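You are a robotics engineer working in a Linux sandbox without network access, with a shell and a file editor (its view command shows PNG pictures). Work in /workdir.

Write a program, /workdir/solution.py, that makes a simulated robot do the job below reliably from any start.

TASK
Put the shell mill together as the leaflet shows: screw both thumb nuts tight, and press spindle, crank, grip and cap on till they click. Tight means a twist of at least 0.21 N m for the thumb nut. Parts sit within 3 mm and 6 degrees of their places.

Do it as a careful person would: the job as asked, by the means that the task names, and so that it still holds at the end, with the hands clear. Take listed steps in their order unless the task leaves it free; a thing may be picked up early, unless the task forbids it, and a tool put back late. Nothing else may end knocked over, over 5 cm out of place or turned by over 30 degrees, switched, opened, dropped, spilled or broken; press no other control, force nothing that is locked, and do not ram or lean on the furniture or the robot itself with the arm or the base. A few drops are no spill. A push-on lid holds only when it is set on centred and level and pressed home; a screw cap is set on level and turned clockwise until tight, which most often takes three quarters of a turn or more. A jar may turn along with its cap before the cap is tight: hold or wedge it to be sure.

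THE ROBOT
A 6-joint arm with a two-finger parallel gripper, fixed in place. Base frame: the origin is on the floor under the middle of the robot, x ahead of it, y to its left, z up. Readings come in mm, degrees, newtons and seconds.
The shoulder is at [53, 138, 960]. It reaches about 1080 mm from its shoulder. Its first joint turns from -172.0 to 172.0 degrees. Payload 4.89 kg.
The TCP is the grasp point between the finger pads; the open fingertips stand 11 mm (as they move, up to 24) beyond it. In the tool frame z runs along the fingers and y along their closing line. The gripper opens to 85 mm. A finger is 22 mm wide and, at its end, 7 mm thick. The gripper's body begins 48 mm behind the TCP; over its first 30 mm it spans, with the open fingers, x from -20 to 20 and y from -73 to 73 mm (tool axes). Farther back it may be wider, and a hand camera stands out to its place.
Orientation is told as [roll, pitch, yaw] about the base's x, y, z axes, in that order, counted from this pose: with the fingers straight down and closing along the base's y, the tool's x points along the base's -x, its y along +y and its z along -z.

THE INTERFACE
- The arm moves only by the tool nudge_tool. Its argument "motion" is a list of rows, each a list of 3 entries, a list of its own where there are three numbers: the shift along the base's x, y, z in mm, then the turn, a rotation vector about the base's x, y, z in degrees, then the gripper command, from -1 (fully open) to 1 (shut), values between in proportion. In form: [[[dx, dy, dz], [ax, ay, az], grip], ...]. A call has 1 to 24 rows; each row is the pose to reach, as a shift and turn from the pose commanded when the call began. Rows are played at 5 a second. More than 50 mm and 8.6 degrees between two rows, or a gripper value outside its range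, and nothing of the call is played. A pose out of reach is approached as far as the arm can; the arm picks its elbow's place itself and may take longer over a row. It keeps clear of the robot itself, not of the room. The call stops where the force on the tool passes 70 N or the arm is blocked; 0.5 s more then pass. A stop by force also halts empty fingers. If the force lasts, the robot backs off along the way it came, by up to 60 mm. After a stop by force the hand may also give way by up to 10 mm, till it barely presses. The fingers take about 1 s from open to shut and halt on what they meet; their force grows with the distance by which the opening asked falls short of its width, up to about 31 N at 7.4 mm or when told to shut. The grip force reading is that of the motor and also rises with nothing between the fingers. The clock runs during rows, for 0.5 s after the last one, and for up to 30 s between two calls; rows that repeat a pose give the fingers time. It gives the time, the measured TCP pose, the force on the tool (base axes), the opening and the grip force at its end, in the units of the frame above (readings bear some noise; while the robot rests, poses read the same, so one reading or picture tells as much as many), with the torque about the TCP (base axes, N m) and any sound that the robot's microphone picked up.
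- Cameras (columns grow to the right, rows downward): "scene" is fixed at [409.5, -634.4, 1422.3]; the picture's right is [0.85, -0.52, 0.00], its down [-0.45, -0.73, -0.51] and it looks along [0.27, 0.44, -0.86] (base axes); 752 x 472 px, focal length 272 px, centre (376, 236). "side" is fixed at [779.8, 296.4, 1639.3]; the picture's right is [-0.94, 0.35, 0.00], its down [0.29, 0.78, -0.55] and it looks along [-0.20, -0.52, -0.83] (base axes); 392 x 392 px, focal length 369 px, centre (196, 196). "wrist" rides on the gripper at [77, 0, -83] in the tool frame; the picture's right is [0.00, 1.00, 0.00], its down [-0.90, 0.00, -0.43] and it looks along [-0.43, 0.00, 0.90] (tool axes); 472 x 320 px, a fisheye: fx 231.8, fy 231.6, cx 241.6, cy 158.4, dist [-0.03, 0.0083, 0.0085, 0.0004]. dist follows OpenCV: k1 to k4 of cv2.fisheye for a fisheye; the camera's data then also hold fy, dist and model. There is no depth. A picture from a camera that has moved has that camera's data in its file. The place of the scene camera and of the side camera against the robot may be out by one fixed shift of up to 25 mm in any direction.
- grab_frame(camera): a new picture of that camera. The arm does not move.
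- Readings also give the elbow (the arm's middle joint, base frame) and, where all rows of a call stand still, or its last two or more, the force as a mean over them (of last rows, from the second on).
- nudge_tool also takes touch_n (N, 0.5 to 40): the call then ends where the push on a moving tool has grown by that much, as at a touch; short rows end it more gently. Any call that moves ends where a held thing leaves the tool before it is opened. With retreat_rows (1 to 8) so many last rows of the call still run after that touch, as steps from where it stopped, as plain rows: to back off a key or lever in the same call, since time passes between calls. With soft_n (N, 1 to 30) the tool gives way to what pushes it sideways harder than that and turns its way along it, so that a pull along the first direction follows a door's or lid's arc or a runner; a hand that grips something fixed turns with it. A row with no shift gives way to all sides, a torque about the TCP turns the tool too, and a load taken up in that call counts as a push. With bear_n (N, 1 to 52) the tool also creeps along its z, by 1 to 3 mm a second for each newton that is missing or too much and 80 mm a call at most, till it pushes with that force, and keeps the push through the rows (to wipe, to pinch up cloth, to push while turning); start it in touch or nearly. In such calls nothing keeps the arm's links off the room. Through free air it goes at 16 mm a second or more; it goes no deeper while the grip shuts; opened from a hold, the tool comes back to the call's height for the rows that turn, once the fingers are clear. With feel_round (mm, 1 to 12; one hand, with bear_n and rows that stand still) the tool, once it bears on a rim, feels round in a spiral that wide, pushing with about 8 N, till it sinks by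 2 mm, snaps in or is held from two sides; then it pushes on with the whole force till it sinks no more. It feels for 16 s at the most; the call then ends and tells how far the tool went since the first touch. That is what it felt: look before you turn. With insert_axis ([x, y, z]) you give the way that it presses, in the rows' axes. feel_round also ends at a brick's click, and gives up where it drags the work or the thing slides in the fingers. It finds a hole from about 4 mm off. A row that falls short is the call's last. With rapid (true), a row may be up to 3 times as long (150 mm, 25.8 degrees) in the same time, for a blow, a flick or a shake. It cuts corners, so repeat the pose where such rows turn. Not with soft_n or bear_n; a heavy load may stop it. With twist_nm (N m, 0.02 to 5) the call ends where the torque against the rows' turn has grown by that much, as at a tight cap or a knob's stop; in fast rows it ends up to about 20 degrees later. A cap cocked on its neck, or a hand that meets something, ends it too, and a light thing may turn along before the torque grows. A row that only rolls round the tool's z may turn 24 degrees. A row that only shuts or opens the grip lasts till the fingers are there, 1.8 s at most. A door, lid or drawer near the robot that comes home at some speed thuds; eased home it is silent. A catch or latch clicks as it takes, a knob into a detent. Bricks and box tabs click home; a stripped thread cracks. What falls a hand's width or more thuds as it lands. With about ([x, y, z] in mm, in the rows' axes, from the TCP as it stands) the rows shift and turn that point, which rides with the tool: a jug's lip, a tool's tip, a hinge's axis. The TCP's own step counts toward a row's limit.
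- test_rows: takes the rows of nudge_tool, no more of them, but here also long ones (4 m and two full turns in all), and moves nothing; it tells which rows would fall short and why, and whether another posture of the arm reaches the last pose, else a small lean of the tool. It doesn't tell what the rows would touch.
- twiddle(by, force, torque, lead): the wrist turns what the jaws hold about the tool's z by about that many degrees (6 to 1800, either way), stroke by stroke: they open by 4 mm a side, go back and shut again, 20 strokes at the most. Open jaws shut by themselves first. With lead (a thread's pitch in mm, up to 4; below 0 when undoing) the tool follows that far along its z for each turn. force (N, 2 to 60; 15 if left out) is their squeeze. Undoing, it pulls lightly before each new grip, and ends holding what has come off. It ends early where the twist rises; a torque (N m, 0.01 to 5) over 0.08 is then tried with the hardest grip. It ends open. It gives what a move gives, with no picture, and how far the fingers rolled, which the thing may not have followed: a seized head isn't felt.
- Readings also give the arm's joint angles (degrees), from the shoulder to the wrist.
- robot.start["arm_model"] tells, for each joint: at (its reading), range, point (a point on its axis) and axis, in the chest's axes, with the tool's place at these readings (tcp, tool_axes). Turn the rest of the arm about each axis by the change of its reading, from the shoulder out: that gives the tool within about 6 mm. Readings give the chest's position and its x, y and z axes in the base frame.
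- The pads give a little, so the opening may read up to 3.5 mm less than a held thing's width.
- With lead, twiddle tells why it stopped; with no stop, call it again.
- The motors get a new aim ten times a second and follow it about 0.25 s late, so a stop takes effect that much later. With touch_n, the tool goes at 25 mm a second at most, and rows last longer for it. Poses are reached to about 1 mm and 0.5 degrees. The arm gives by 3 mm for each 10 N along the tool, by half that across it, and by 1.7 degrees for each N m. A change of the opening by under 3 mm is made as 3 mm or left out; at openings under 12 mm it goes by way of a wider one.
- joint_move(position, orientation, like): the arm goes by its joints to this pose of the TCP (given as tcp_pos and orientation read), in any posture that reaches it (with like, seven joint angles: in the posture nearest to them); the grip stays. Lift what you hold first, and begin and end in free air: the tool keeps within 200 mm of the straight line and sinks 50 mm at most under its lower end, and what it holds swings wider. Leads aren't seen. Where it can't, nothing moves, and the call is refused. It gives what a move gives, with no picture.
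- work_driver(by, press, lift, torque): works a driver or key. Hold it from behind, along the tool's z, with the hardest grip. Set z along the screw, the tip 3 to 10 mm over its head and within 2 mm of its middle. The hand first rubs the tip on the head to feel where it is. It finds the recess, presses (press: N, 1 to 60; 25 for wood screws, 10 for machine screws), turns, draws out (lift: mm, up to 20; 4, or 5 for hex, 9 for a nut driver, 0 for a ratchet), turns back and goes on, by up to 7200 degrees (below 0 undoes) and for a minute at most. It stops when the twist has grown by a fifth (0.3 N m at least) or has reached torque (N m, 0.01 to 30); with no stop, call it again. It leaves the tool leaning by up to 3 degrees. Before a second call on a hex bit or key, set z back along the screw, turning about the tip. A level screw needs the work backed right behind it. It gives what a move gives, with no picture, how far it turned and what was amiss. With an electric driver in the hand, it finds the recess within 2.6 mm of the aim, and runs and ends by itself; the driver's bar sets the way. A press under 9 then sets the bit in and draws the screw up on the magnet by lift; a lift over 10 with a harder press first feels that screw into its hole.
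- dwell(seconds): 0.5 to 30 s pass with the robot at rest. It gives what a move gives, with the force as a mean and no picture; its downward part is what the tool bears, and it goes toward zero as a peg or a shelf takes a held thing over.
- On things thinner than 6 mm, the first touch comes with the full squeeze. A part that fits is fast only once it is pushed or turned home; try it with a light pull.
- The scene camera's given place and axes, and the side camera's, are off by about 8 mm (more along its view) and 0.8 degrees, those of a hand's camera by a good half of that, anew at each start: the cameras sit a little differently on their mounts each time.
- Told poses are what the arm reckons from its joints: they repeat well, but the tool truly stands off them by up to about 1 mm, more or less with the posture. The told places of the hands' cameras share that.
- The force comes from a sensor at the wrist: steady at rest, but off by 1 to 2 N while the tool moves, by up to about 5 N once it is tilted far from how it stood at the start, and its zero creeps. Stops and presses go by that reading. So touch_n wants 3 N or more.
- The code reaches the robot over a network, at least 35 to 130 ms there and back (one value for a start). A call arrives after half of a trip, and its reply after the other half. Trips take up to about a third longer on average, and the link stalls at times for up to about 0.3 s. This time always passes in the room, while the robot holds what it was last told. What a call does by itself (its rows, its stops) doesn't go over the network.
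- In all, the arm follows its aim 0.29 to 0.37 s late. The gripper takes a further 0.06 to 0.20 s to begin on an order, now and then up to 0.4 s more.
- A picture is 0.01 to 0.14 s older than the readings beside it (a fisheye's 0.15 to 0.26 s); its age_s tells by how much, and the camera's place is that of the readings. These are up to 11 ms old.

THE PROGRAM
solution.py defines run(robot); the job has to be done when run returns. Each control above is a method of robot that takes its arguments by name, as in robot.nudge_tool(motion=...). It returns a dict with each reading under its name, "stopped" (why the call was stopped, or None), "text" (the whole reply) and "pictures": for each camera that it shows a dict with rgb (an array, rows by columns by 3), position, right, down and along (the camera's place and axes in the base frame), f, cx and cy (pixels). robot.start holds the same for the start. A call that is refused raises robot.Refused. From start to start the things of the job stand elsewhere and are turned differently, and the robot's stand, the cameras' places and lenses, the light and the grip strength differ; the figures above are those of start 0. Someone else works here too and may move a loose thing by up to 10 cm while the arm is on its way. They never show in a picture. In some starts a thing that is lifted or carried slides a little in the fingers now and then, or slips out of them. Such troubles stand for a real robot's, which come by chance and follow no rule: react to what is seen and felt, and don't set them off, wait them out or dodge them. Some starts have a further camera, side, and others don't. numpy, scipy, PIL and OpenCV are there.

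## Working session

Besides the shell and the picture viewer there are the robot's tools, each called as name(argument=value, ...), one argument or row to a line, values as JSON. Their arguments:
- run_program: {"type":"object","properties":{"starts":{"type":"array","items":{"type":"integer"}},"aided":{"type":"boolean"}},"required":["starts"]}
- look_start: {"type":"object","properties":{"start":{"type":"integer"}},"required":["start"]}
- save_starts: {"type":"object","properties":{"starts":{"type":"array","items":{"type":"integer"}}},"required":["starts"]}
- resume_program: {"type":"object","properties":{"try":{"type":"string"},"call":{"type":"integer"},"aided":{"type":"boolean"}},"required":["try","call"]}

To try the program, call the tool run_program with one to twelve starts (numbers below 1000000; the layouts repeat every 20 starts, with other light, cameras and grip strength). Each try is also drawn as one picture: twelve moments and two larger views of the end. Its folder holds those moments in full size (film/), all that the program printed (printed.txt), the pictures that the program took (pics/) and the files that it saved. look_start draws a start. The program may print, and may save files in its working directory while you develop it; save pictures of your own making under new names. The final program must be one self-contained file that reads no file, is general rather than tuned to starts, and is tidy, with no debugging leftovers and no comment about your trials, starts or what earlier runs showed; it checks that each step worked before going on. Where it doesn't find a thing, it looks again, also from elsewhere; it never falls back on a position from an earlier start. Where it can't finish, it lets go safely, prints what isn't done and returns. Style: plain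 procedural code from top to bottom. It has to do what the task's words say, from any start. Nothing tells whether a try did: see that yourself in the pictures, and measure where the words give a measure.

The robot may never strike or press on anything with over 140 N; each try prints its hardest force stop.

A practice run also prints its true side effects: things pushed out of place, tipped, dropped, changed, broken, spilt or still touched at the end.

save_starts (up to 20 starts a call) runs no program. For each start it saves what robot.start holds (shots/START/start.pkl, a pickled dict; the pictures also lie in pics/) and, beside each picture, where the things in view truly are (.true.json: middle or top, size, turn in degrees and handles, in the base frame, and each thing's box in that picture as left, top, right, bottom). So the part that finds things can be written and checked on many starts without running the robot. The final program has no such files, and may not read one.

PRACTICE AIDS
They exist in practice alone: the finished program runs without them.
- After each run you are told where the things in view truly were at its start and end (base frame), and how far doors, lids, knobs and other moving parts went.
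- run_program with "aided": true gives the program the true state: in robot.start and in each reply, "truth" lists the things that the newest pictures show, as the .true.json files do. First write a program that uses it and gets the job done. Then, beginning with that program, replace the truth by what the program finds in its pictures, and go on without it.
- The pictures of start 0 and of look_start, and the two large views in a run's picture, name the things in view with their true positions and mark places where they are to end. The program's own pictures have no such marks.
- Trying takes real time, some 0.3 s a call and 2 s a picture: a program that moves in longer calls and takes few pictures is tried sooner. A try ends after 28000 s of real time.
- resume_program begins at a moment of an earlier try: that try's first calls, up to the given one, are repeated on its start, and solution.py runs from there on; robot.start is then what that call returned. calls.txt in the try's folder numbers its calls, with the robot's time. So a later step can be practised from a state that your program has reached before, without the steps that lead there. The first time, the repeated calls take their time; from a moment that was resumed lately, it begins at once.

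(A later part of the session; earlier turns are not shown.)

View /workdir/v/a.png

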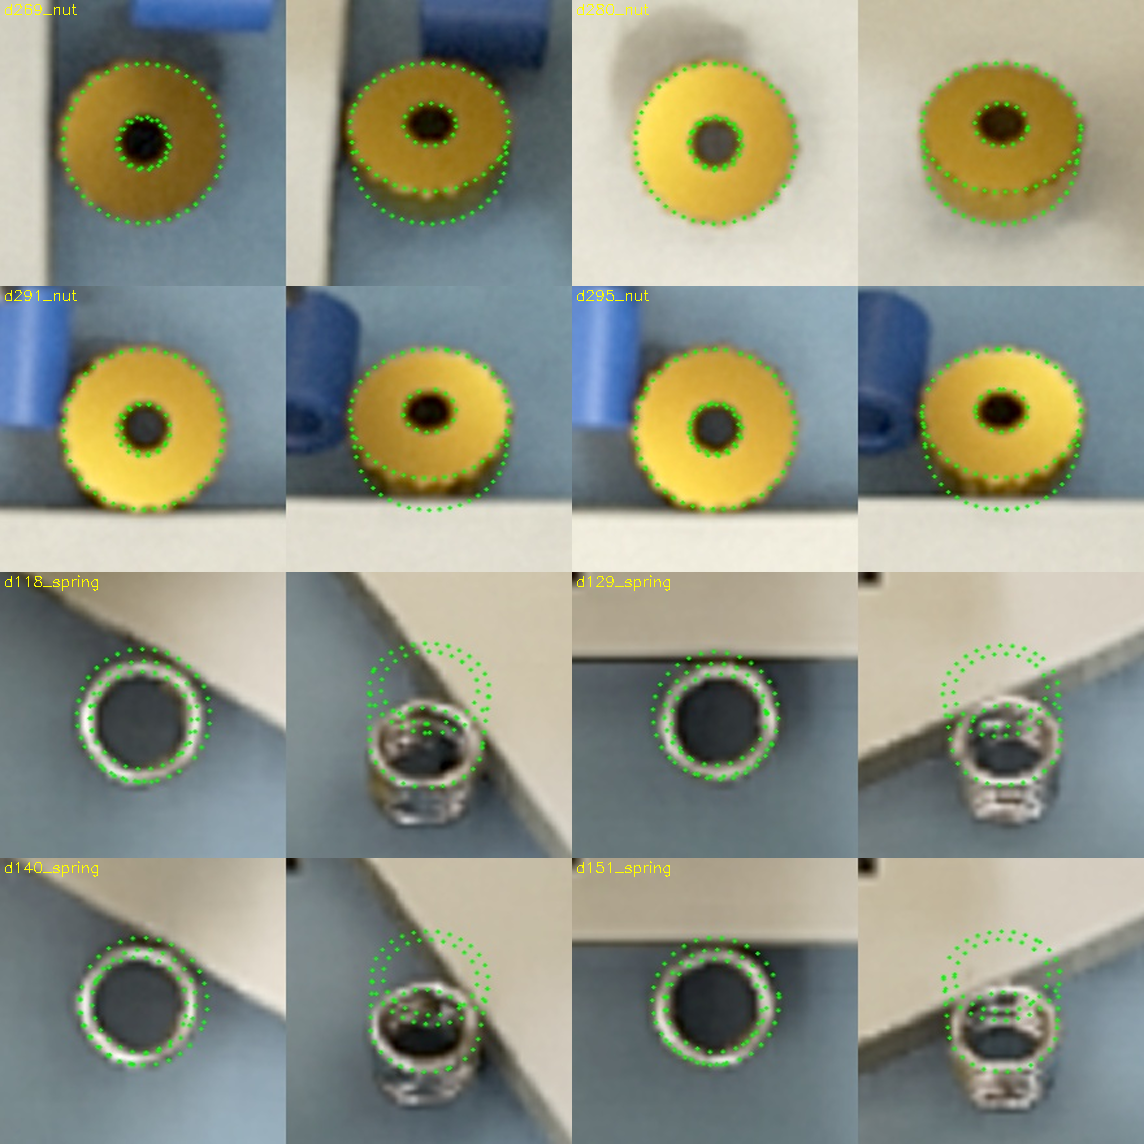

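```bash
cd /workdir && for s in 62 64 69 71; do echo == $s; grep '#' runs/026_start$s/log.txt | grep -E 'DROP|fallen|DONE|TROUBLE|FAILED|examine' | cut -c1-190 | tail -22; done
```

```text
== 62
   # examine cone [ -60.3 -124.3    0. ] ax [ 0. -0.] tilt 0.0 yaw -7.4 [0.68 0.73] gap 0.0 TRUTH-off [-0.4 -0.6 -0.3] tilt 0  
   # DONE cone 
   # examine ring [-175.   -82.9    0.1] ax [ 0. -0.] tilt 0.0 yaw -1.8 [0.52 0.74] gap 0.1 TRUTH-off [-0.3 -1.2 -0.5] tilt 0  
   # set DROP ring 11 -88 [('ring', [-0.8, -1.0, 100.9], 0, 134.0)]
   # TROUBLE Trouble('dropped')
   # fallen odds ring 277.25851390762966 
   # fallen ring [-3.3  2.5 93.1] ax [ 7.6 -8.4] tilt 11.4 yaw -160.9 64 0.7 [0.82] TRUTH-off [ 1.  -1.9 -3.3] tilt 0 
   # examine ring [-0.4 -0.3 90.1] ax [-0.5 -0.6] tilt 0.8 yaw -153.5 [0.78 0.79] gap 89.8 TRUTH-off [-0.3 -0.6 -0.5] tilt 0  
   # examine ring [-0.2 -0.1 89.9] ax [-1.  -0.6] tilt 1.1 yaw -114.4 [0.77 0.79 0.72] gap 89.5 TRUTH-off [-0.4 -0.8 -0.3] tilt 0  
   # TROUBLE Trouble('the fingers have no room at the ring')
   # examine ring [ 1.1 -0.1 89.2] ax [-3.7 -1.1] tilt 3.8 yaw -109.6 [0.73 0.65] gap 87.6 TRUTH-off [-1.2 -0.7  0.5] tilt 0  
   # examine ring [ 0.7 -0.2 89.5] ax [-2.5 -0.7] tilt 2.6 yaw -113.7 [0.72 0.63 0.84] gap 88.4 TRUTH-off [-1.  -0.7  0.2] tilt 0  
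   # TROUBLE Trouble('the fingers have no room at the ring')
   # examine ring [-0.2 -0.5 90.4] ax [ 0.2 -0.5] tilt 0.6 yaw -175.2 [0.86 0.82] gap 90.2 TRUTH-off [-0.6 -0.4 -0.8] tilt 0  
   # examine ring [-0.5 -0.3 90.1] ax [ 0.7 -0.3] tilt 0.8 yaw -141.0 [0.87 0.82 0.84] gap 89.8 TRUTH-off [-0.4 -0.6 -0.5] tilt 0  
   # TROUBLE Trouble('the fingers have no room at the ring')
   # examine ring [-0.9  0.6 89.7] ax [ 0.7 -1.7] tilt 1.8 yaw -137.5 [0.8 0.7] gap 88.9 TRUTH-off [-0.  -1.3 -0.1] tilt 0  
   # examine ring [-0.4  0.2 89.8] ax [-0.2 -1.3] tilt 1.3 yaw -144.8 [0.8  0.7  0.79] gap 89.3 TRUTH-off [-0.3 -1.  -0.2] tilt 0  
   # TROUBLE Trouble('the fingers have no room at the ring')
   # examine ring [ 0.2 -0.5 89.8] ax [-1.8  0.2] tilt 1.9 yaw -142.9 [0.77 0.74] gap 89.0 TRUTH-off [-0.6 -0.6 -0.2] tilt 0  
   # examine ring [ 0.2 -0.3 89.6] ax [-1.5 -0.5] tilt 1.6 yaw 92.8 [0.8  0.73 0.85] gap 89.0 TRUTH-off [-0.7 -0.7 -0. ] tilt 0  
   # FAILED Traceback (most recent call last):
== 64
   # examine spindle [-138.6   39.     0. ] ax [-0.  -0.1] tilt 0.1 yaw -0.5 [0.79 0.81] gap 0.0 TRUTH-off [-1.4  0.2 -0.8] tilt 0  
   # DONE spindle 
   # examine spring [-142.8 -115.1   -0. ] ax [-0. -0.] tilt 0.0 yaw 13.6 [0.73 0.75] gap -0.0 TRUTH-off [-1.5 -0.  -0.8] tilt 0  
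   # set DROP spring 35 -182 [('spring', [-35.5, 22.5, 79.2], 0, 123.0)]
   # TROUBLE Trouble('dropped')
   # fallen odds spring 55.59079960977287 
   # fallen spring [-35.7  24.6  72.6] ax [ 8.  -6.2] tilt 10.1 yaw 150.5 25 0.82 [0.84] TRUTH-off [-0.7 -1.4  0.7] tilt 0 
   # examine spring [-32.9  21.8  72.8] ax [-8.7  4.8] tilt 9.9 yaw -105.0 [0.75 0.71] gap 71.5 TRUTH-off [-1.7  0.3  0.5] tilt 0  
   # examine spring [-33.4  21.9  72.8] ax [-6.2  3.5] tilt 7.1 yaw 30.4 [0.75 0.73 0.77] gap 71.8 TRUTH-off [-1.5  0.2  0.4] tilt 0  
   # TROUBLE Trouble('the fingers have no room at the spring')
   # examine spring [-32.4  21.9  72.9] ax [-12.1   4. ] tilt 12.7 yaw -168.8 [0.7  0.76] gap 71.1 TRUTH-off [-1.9  0.2  0.5] tilt 0  
   # examine spring [-32.5  21.9  72.9] ax [-12.3   3.5] tilt 12.8 yaw 113.2 [0.66 0.74 0.66] gap 71.1 TRUTH-off [-1.7  0.3  0.5] tilt 0  
   # TROUBLE Trouble('the fingers have no room at the spring')
   # examine spring [-34.   23.   73.8] ax [-3.4 -1.1] tilt 3.6 yaw 119.6 [0.66 0.72] gap 73.3 TRUTH-off [-1.1 -0.4 -0.6] tilt 0  
   # examine spring [-33.9  23.   73.8] ax [-3.8 -0.8] tilt 3.9 yaw 179.1 [0.65 0.72 0.7 ] gap 73.3 TRUTH-off [-1.2 -0.4 -0.6] tilt 0  
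   # TROUBLE Trouble('the fingers have no room at the spring')
   # examine spring [-33.   22.5  73.5] ax [-9.4  0.5] tilt 9.4 yaw 93.5 [0.73 0.7 ] gap 72.2 TRUTH-off [-1.5 -0.  -0.2] tilt 0  
   # examine spring [-32.3  21.8  73.5] ax [-12.7   3.6] tilt 13.2 yaw -157.3 [0.72 0.68 0.64] gap 71.7 TRUTH-off [-1.9  0.3 -0.2] tilt 0  
   # TROUBLE Trouble('the fingers have no room at the spring')
   # examine spring [-31.9  22.7  73.7] ax [-14.3   1.3] tilt 14.4 yaw -122.6 [0.73 0.63] gap 71.8 TRUTH-off [-2.1 -0.3 -0.4] tilt 0  
   # examine spring [-33.4  22.6  73.2] ax [-6.9  0.5] tilt 7.0 yaw -129.5 [0.64 0.72 0.71] gap 72.3 TRUTH-off [-1.4 -0.2  0. ] tilt 0  
   # FAILED Traceback (most recent call last):
== 69
   # examine nut [ 252.6 -177.2    0. ] ax [ 0. -0.] tilt 0.0 yaw 4.2 [0.74 0.75] gap 0.0 TRUTH-off [-0.3 -0.1  0. ] tilt 0  
   # DONE left nut 
   # examine spacer [ 354.2 -138.9   -0.3] ax [81.2 -8.3] tilt 87.2 yaw 74.9 [0.61 0.69] gap -0.2 TRUTH-off [-0.3  0.1 -1. ] tilt 90  
   # set DROP spacer 61 -146 [('spacer', [-293.7, 5.0, 12.3], 0, -21.0)]
   # TROUBLE Trouble('dropped')
   # fallen odds spacer 0.5280233974433208 
   # fallen spacer [  4.9 -12.7 152.5] ax [ 14.4 -75.4] tilt 87.4 yaw -168.1 16 0.5 [0.12] TRUTH-off [-301.5   28.9 -140.7] tilt 0 
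   # examine spacer [-293.3    4.8    0. ] ax [ 0. -0.] tilt 0.0 yaw 0.6 [0.71 0.81] gap 0.0 TRUTH-off [-0.4  0.2  0.7] tilt 0  
   # DONE spacer 
   # examine crank [ 115.7 -134.3    0.2] ax [ 0. -0.] tilt 0.0 yaw -0.0 [0.81 0.79] gap 0.2 TRUTH-off [-0.2  0.2  0.1] tilt 0  
   # set DROP crank 20 -178 [('crank', [163.8, -120.0, 15.3], 0, -4.0)]
   # TROUBLE Trouble('dropped')
   # fallen odds crank 336.6295186264117 
   # fallen crank [ 195.3 -154.7   -0.2] ax [-7.8 -5.9] tilt 9.8 yaw 131.2 72 0.71 [0.93] TRUTH-off [0.5 1.9 1.3] tilt 0 
   # examine crank [ 194.3 -154.8    0.2] ax [ 0. -0.] tilt 0.0 yaw 131.3 [0.81 0.72] gap 0.2 TRUTH-off [-0.5  0.6  0.1] tilt 0  
   # DONE crank 
   # TROUBLE Trouble('there is no place to look from')
   # TROUBLE Trouble('there is no place to look from')
   # TROUBLE Trouble('there is no place to look from')
   # TROUBLE Trouble('there is no place to look from')
   # TROUBLE Trouble('there is no place to look from')
   # FAILED Traceback (most recent call last):
== 71
   # examine spacer [-19.6 -32.1 142.9] ax [33.3 56. ] tilt 84.3 yaw 139.8 [0.44 0.38] gap 133.0 TRUTH-off [  3.8  12.3 -20.7] tilt 86  
   # examine spacer [-18.7 -32.6 141. ] ax [30.8 58.2] tilt 82.7 yaw -12.8 [0.4  0.4  0.41] gap 131.3 TRUTH-off [  3.3  12.6 -19.2] tilt 86  
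   # examine spacer [-19.1 -32.8 141.2] ax [32.4 56.9] tilt 84.2 yaw 47.7 [0.34 0.44 0.39 0.29] gap 131.3 TRUTH-off [  3.4  13.  -19. ] tilt 86  
   # TROUBLE Lost('the spacer is not where it was seen')
   # examine spacer [ 334.7 -167.5    9. ] ax [ 18.7 -33.9] tilt 40.0 yaw -76.3 [0.43 0.38] gap 2.7 TRUTH-off [-347.9  163.8  105.5] tilt 86  
   # examine spacer [ 334.8 -168.     9.1] ax [ 17.3 -30.2] tilt 35.7 yaw -70.0 [0.45 0.35 0.33] gap 3.3 TRUTH-off [-347.7  163.7  104.8] tilt 86  
   # examine spacer [ 320.3 -190.2   -0. ] ax [ 0. -0.] tilt 0.0 yaw -2.1 [0.3  0.22 0.34 0.27] gap -0.0 TRUTH-off [-329.8  180.   111.7] tilt 86  
   # TROUBLE Lost('the spacer is not where it was seen')
   # fallen odds spacer 378.33646505527724 
   # fallen spacer [ -0.9 -17.7 122. ] ax [-50.3  39.6] tilt 92.9 yaw -135.9 14 0.6 [0.73] TRUTH-off [0.4 0.2 1.9] tilt 86 
   # examine spacer [ 338.7 -168.1    5.1] ax [  7.2 -30.4] tilt 31.5 yaw -9.1 [0.42 0.37] gap 0.3 TRUTH-off [-349.7  163.8  108.3] tilt 86  
   # examine spacer [ 334.2 -168.2    9.4] ax [ 20. -29.] tilt 36.4 yaw -58.7 [0.46 0.33 0.28] gap 3.5 TRUTH-off [-347.7  163.7  104.5] tilt 86  
   # examine spacer [ 333.7 -186.     7.6] ax [-58.9 -29.1] tilt 80.0 yaw 169.7 [0.23 0.46 0.41 0.34] gap -2.1 TRUTH-off [-333.2  181.5  113.7] tilt 86  
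   # TROUBLE Lost('the spacer is not where it was seen')
   # examine spacer [477.6  66.8   5.4] ax [-39.9  49.9] tilt 87.0 yaw -159.8 [0.44 0.36] gap 5.5 TRUTH-off [-479.6  -85.8  117.3] tilt 86  
   # examine spacer [465.7  85.6   0.5] ax [ 39.5 -50.2] tilt 86.2 yaw -29.9 [0.48 0.35 0.43] gap 0.6 TRUTH-off [-482.5  -86.8  122. ] tilt 86  
   # examine spacer [465.1  84.9   1.3] ax [ 41.4 -48.4] tilt 86.5 yaw -130.4 [0.45 0.32 0.44 0.46] gap 1.4 TRUTH-off [-482.2  -86.4  121.3] tilt 86  
   # TROUBLE Trouble('the fingers have no room at the spacer')
   # examine spacer [464.6  84.5   2. ] ax [ 42.4 -47.3] tilt 86.2 yaw 32.6 [0.51 0.39] gap 2.1 TRUTH-off [-481.9  -86.2  120.6] tilt 86  
   # examine spacer [465.4  85.2  -0.1] ax [ 41.9 -47.8] tilt 86.0 yaw 17.2 [0.5  0.42 0.43] gap 0.0 TRUTH-off [-482.6  -86.8  122.6] tilt 86  
   # examine spacer [465.4  85.    0.4] ax [ 41.3 -48.4] tilt 86.2 yaw 37.3 [0.47 0.44 0.45 0.47] gap 0.5 TRUTH-off [-482.6  -86.5  122.2] tilt 86  
   # FAILED Traceback (most recent call last):
```

```bash
cd /workdir && for s in 60 63 66 67 68 69 70 71; do echo == $s; grep '#' runs/026_start$s/log.txt | grep -E 'DROP|# fallen [a-z]+ \[|TROUBLE|FAILED' | cut -c1-170 | head -24; done
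```

```text
== 60
   # set DROP hopper 92 -93 [('hopper', [35.2, -633.7, -670.1], 67, -71.0)]
   # TROUBLE Trouble('dropped')
   # fallen hopper [114.3  45.9  65.1] ax [ -0.1 -56.3] tilt 123.7 yaw 17.5 -11 0.32 [0.79] TRUTH-off [ -66.4 -680.3 -722.5] tilt 67 
   # TROUBLE Lost('the hopper was not found')
   # TROUBLE Lost('the hopper is not where it was seen')
   # fallen hopper [177.1  72.8  23.9] ax [  0.4 -56.2] tilt 123.8 yaw 22.0 0 0.21 [0.89] TRUTH-off [-129.4 -707.2 -681.2] tilt 67 
   # TROUBLE Lost('the hopper was not found')
   # TROUBLE Lost('the hopper was not found')
   # fallen hopper [149.1  33.1  -2.6] ax [ 1.4 59. ] tilt 59.0 yaw -28.1 -16 0.25 [0.88] TRUTH-off [-101.8 -706.3 -679.3] tilt 67 
   # FAILED Traceback (most recent call last):
== 63
   # set DROP spindle 103 -177 [('spindle', [-95.4, 63.4, 5.8], 89, 33.0)]
   # TROUBLE Trouble('dropped')
   # fallen spindle [-77.  130.3   8.7] ax [-15.2 -74.8] tilt 89.1 yaw 164.2 45 0.72 [0.72] TRUTH-off [ 0.1  1.6 -5. ] tilt 90 
   # TROUBLE Trouble('the spindle did not come up')
   # fallen spindle [-77.1 -76.2 228.8] ax [-45.1  25.3] tilt 124.1 yaw -172.0 8 0.46 [0.29] TRUTH-off [-123.   -34.2 -184.1] tilt 90 
   # set DROP spring 28 -101 [('spring', [-1.4, -29.3, 109.8], 0, -73.0)]
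   # TROUBLE Trouble('dropped')
   # fallen spring [ -3.1 -29.6 106. ] ax [2.9 3.6] tilt 4.6 yaw -100.5 36 0.72 [0.9] TRUTH-off [ 1.4 -0.1 -2.2] tilt 0 
   # set DROP cone 35 -12 [('cone', [33.2, -4.6, 117.8], 0, 126.0)]
   # TROUBLE Trouble('dropped')
   # fallen cone [ 30.8  -4.1 113.9] ax [16.5  3.8] tilt 163.0 yaw -69.6 15 0.51 [0.93] TRUTH-off [-1.5 -1.4 17.4] tilt 0 
   # TROUBLE Lost('the cone is not where it was seen')
   # TROUBLE Trouble('the fingers have no room at the cone')
   # TROUBLE Lost('the cone is not where it was seen')
   # fallen cone [ 31.4  -4.2 103.9] ax [-0.1 -0. ] tilt 0.1 yaw -55.7 54 0.75 [0.91] TRUTH-off [ 1.9 -0.4 -0.1] tilt 0 
   # set DROP ring 110 -3 [('ring', [111.0, -7.5, 10.8], 0, -123.0)]
   # TROUBLE Trouble('dropped')
   # fallen ring [109.3  -7.7   1.1] ax [ 1.8 -1.9] tilt 2.7 yaw -138.8 56 0.62 [0.96] TRUTH-off [ 1.3  0.6 -1.4] tilt 0 
   # TROUBLE Trouble('the ring has slid in the fingers')
   # set DROP hopper 20 -101 [('hopper', [24.5, -324.2, -703.2], 109, 124.0)]
   # TROUBLE Trouble('dropped')
   # fallen hopper [153.3  -2.6 136.1] ax [ -0.2 -56.2] tilt 123.8 yaw 135.7 -16 0.31 [0.7] TRUTH-off [-154.2 -219.  -850.5] tilt 0 
   # TROUBLE Lost('the hopper is not where it was seen')
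   # TROUBLE Lost('the hopper was not found')
== 66
   # set DROP hopper 41 -32 [('hopper', [-141.1, -651.8, -706.6], 82, 152.0)]
   # TROUBLE Trouble('dropped')
   # fallen hopper [173.5  28.1  90.9] ax [ -0.1 -56.3] tilt 123.7 yaw -105.0 8 0.42 [0.71] TRUTH-off [-357.  -694.6 -805.8] tilt 0 
   # TROUBLE Lost('the hopper is not where it was seen')
   # TROUBLE Lost('the hopper was not found')
   # fallen hopper [184.1  28.7  89.9] ax [  1.2 -56.8] tilt 123.2 yaw 27.5 12 0.29 [0.75] TRUTH-off [-368.1 -695.1 -804.9] tilt 0 
   # TROUBLE Lost('the hopper was not found')
   # TROUBLE Lost('the hopper was not found')
   # fallen hopper [209.2  17.9  86.2] ax [-41.6 -21.6] tilt 130.6 yaw -91.9 -18 0.3 [0.76] TRUTH-off [-377.5 -695.  -798.8] tilt 0 
   # FAILED Traceback (most recent call last):
== 67
   # TROUBLE Trouble('the fingers have no room at the spring')
   # TROUBLE Lost('the spring is not where it was seen')
   # TROUBLE Trouble('stopped in row 6: the held thing left the tool; the commanded pose is now the measured one')
   # fallen ring [-113.1 -119.6    3.3] ax [0.1 1.1] tilt 1.1 yaw -141.4 78 0.75 [0.99] TRUTH-off [-0.8 -0.4 -4.1] tilt 0 
   # TROUBLE Trouble('the bar could not be gripped')
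   # set DROP left nut 92 -63 [('nut', [-55.5, -176.0, 13.5], 90, -20.0), ('nut', [237.4, -12.8, 6.5], 0, 117.0)]
   # TROUBLE Trouble('dropped')
   # fallen nut [-21.  -99.6 179.9] ax [-80.4   5.4] tilt 82.1 yaw -57.7 13 0.44 [0.45] TRUTH-off [ -22.5  -86.3 -167.4] tilt 90 
   # set DROP spacer 70 -169 [('spacer', [-159.7, -91.9, 8.5], 90, -8.0)]
   # TROUBLE Trouble('dropped')
   # fallen spacer [-142.5  -81.    35. ] ax [-55.2 -32.9] tilt 100.0 yaw 126.6 15 0.57 [0.86] TRUTH-off [ -7.6  -4.7 -24.4] tilt 90 
   # TROUBLE Lost('the spacer is not where it was seen')
   # TROUBLE Trouble('the crank did not come up')
   # fallen crank [159.5 -41.9  41.6] ax [-46.9 -42.7] tilt 95.1 yaw 147.2 -13 0.3 [0.67] TRUTH-off [ 78.4  19.  -68.5] tilt 0 
   # set DROP crank 3 -1 [('crank', [196.0, 41.8, 14.5], 0, 36.0)]
   # TROUBLE Trouble('dropped')
   # fallen crank [148.2  50.4   2.5] ax [ 0.6 -5.4] tilt 5.5 yaw -8.4 77 0.72 [0.97] TRUTH-off [ 2.7 -0.4 -1.9] tilt 0 
   # set DROP grip 37 -143 [('grip', [79.3, -94.7, 19.5], 180, -26.0)]
   # TROUBLE Trouble('dropped')
   # fallen grip [ 78.8 -93.4  39.1] ax [-1.6  0.8] tilt 178.2 yaw -173.5 38 0.75 [1.] TRUTH-off [ 1.  -1.6  0.4] tilt 180 
   # TROUBLE Trouble('the grip does not go on')
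   # set DROP cap 53 -65 [('cap', [25.1, -49.8, 81.5], 0, 33.0)]
   # TROUBLE Trouble('dropped')
   # fallen cap [ 23.9 -49.7  71.8] ax [1.7 4.8] tilt 5.1 yaw 168.0 21 0.84 [0.81] TRUTH-off [ 1.  -0.9  1.2] tilt 0 
== 68
   # TROUBLE Lost('the drawer is not where it was seen')
   # set DROP spacer 72 -159 [('spacer', [-231.3, 15.7, 11.9], 0, 89.0)]
   # TROUBLE Trouble('dropped')
   # fallen spacer [-99.7   8.3 217.3] ax [-25.7  52.7] tilt 115.0 yaw 40.0 -10 0.28 [0.16] TRUTH-off [-126.5   -1.8 -200.6] tilt 0 
   # set DROP crank 72 -122 [('crank', [-2.3, -112.6, 10.8], 90, -139.0)]
   # TROUBLE Trouble('dropped')
   # fallen crank [-46.3 -96.8  11.5] ax [ -3.6 -85.6] tilt 92.6 yaw -3.6 87 0.73 [0.98] TRUTH-off [-0.4  2.  -1.1] tilt 90 
   # TROUBLE Trouble('stopped in row 9: the held thing left the tool; the commanded pose is now the measured one')
   # fallen grip [ 68.6 115.3 106.7] ax [18.1 35.7] tilt 138.6 yaw -73.0 14 0.55 [0.61] TRUTH-off [ 22.   39.6 -87.9] tilt 80 
   # TROUBLE Lost('the grip is not where it was seen')
   # set DROP cap 47 -29 [('cap', [91.5, -59.1, 9.8], 86, -80.0)]
   # TROUBLE Trouble('dropped')
   # fallen cap [ 86.5 -56.9  10.1] ax [ 57.1 -32.7] tilt 86.7 yaw 55.3 34 0.87 [0.98] TRUTH-off [-2.1  2.4 -0.7] tilt 86 
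== 69
   # set DROP ring 97 19 [('ring', [96.6, 36.2, 17.3], 15, 60.0)]
   # TROUBLE Trouble('dropped')
   # fallen ring [93.1 34.4  7.5] ax [12.6 -0.1] tilt 12.6 yaw -91.2 46 0.6 [0.9] TRUTH-off [ 1.1  1.8 -1.2] tilt 15 
   # set DROP hopper 89 -4 [('hopper', [97.3, -21.1, 35.3], 67, 158.0)]
   # TROUBLE Trouble('dropped')
   # fallen hopper [ 77.  -22.5  27.7] ax [68.   1.3] tilt 68.0 yaw -27.0 105 0.81 [0.98] TRUTH-off [-1.   0.9 -1. ] tilt 67 
   # set DROP bar 61 -170 [('bar', [-198.9, -123.7, 5.3], 0, 123.0)]
   # TROUBLE Trouble('dropped')
   # fallen bar [-136.4 -106.6  111.1] ax [ 67.2 -12.7] tilt 108.6 yaw -108.1 5 0.37 [0.49] TRUTH-off [ -67.1  -15.9 -104.2] tilt 0 
   # set DROP left nut 31 -35 [('nut', [252.2, -177.3, 7.3], 0, 171.0), ('nut', [-49.8, -32.4, 81.3], 180, 32.0)]
   # TROUBLE Trouble('dropped')
   # fallen nut [-48.5 -32.   87.3] ax [-7.1 -5.6] tilt 170.9 yaw 178.3 34 0.68 [0.92] TRUTH-off [-0.4  0.2  1.2] tilt 180 
   # set DROP spacer 61 -146 [('spacer', [-293.7, 5.0, 12.3], 0, -21.0)]
   # TROUBLE Trouble('dropped')
   # fallen spacer [  4.9 -12.7 152.5] ax [ 14.4 -75.4] tilt 87.4 yaw -168.1 16 0.5 [0.12] TRUTH-off [-301.5   28.9 -140.7] tilt 0 
   # set DROP crank 20 -178 [('crank', [163.8, -120.0, 15.3], 0, -4.0)]
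   # TROUBLE Trouble('dropped')
   # fallen crank [ 195.3 -154.7   -0.2] ax [-7.8 -5.9] tilt 9.8 yaw 131.2 72 0.71 [0.93] TRUTH-off [0.5 1.9 1.3] tilt 0 
   # TROUBLE Trouble('there is no place to look from')
   # TROUBLE Trouble('there is no place to look from')
   # TROUBLE Trouble('there is no place to look from')
   # TROUBLE Trouble('there is no place to look from')
   # TROUBLE Trouble('there is no place to look from')
   # FAILED Traceback (most recent call last):
== 70
   # set DROP spring 110 -189 [('spring', [-86.1, -31.1, 5.6], 0, -50.0)]
   # TROUBLE Trouble('dropped')
   # fallen spring [-80.7 -13.4   5.4] ax [-80.7  -6.9] tilt 83.8 yaw -90.5 5 0.64 [0.21] TRUTH-off [  0.5 -16.9  -0.5] tilt 0 
   # set DROP cone 18 -43 [('cone', [135.2, -153.5, 12.5], 113, 53.0)]
   # TROUBLE Trouble('dropped')
   # fallen cone [ 125.9 -144.5   18.7] ax [ 45.5 -35.7] tilt 112.8 yaw 73.0 48 0.86 [0.99] TRUTH-off [-0.7 -0.7 -0.7] tilt 113 
   # set DROP ring 66 -195 [('ring', [-113.7, -57.2, 23.6], 90, -60.0)]
   # TROUBLE Trouble('dropped')
   # fallen ring [-136.8 -102.2   25.4] ax [ 74.1 -15.9] tilt 89.1 yaw -104.6 64 0.78 [0.93] TRUTH-off [-1.2 -0.7 -2.1] tilt 90 
   # set DROP hopper 25 -164 [('hopper', [9.4, -21.9, 127.6], 22, -98.0)]
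   # TROUBLE Trouble('dropped')
   # fallen hopper [  6.6 -17.  102.5] ax [  7.1 -12.1] tilt 14.1 yaw 23.2 89 0.54 [1.] TRUTH-off [-0.1 -0.1  2.8] tilt 22 
   # set DROP bar 54 -64 [('bar', [22.8, -83.4, 54.5], 129, -63.0)]
   # TROUBLE Trouble('dropped')
   # fallen bar [ 22.8 -86.2  59.1] ax [ 4.3 49.3] tilt 130.3 yaw -108.1 110 0.68 [0.97] TRUTH-off [-0.4 -1.  -1.3] tilt 129 
   # set DROP left nut 105 -69 [('nut', [299.3, 70.0, 6.6], 0, -33.0), ('nut', [-178.0, -103.2, 6.5], 180, -101.0)]
   # TROUBLE Trouble('dropped')
   # fallen nut [-154.4 -109.4   55. ] ax [55.6  5.5] tilt 56.1 yaw 152.8 8 0.5 [0.52] TRUTH-off [-29.6   5.5 -52.4] tilt 180 
   # set DROP spacer 82 20 [('spacer', [136.7, 106.8, -1.4], 90, -94.0)]
   # TROUBLE Trouble('dropped')
   # fallen spacer [128.7  87.6   6.7] ax [ 0.7 77.3] tilt 77.3 yaw 153.5 10 0.62 [0.82] TRUTH-off [  7.8   7.9 -10.7] tilt 90 
   # set DROP crank 55 -117 [('crank', [44.7, -136.5, 14.5], 0, -157.0)]
   # TROUBLE Trouble('dropped')
   # fallen crank [   2.9 -118.8    0.5] ax [0.4 0.3] tilt 0.5 yaw -22.3 127 0.8 [0.98] TRUTH-off [-0.4 -0.5 -0.8] tilt 0 
== 71
   # set DROP hopper 8 -3 [('hopper', [8.2, -2.4, 138.3], 8, -4.0)]
   # TROUBLE Trouble('dropped')
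   # fallen hopper [ 11.3  -3.5 115.2] ax [-7.8  2.5] tilt 8.2 yaw -176.8 158 0.67 [0.98] TRUTH-off [0.  0.  0.4] tilt 8 
   # set DROP bar 93 -96 [('bar', [-7.7, -176.3, 5.3], 180, -146.0)]
   # TROUBLE Trouble('dropped')
   # fallen bar [ -18.4 -105.6  171.3] ax [10.6 61.4] tilt 116.2 yaw 54.1 13 0.43 [0.62] TRUTH-off [   9.8  -75.2 -163.7] tilt 180 
   # TROUBLE Lost('the bar is not where it was seen')
   # set DROP left nut 18 -158 [('nut', [-83.7, -15.0, 14.3], 141, 64.0), ('nut', [289.0, -0.9, 7.3], 0, -123.0)]
   # TROUBLE Trouble('dropped')
   # fallen nut [-89.2 -16.1  19.4] ax [41.8 -0.1] tilt 138.2 yaw 105.9 20 0.73 [0.59] TRUTH-off [0.6 1.2 0.3] tilt 141 
   # set DROP spacer 8 -87 [('spacer', [-9.5, -10.2, 123.3], 86, 96.0)]
   # TROUBLE Trouble('dropped')
   # fallen spacer [ -8.  -12.8 145.3] ax [-26.6 -61.7] tilt 99.0 yaw 132.3 4 0.42 [0.91] TRUTH-off [  3.8  12.9 -20.2] tilt 86 
   # TROUBLE Lost('the spacer is not where it was seen')
   # TROUBLE Lost('the spacer is not where it was seen')
   # fallen spacer [ -0.9 -17.7 122. ] ax [-50.3  39.6] tilt 92.9 yaw -135.9 14 0.6 [0.73] TRUTH-off [0.4 0.2 1.9] tilt 86 
   # TROUBLE Lost('the spacer is not where it was seen')
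   # TROUBLE Trouble('the fingers have no room at the spacer')
   # FAILED Traceback (most recent call last):
```

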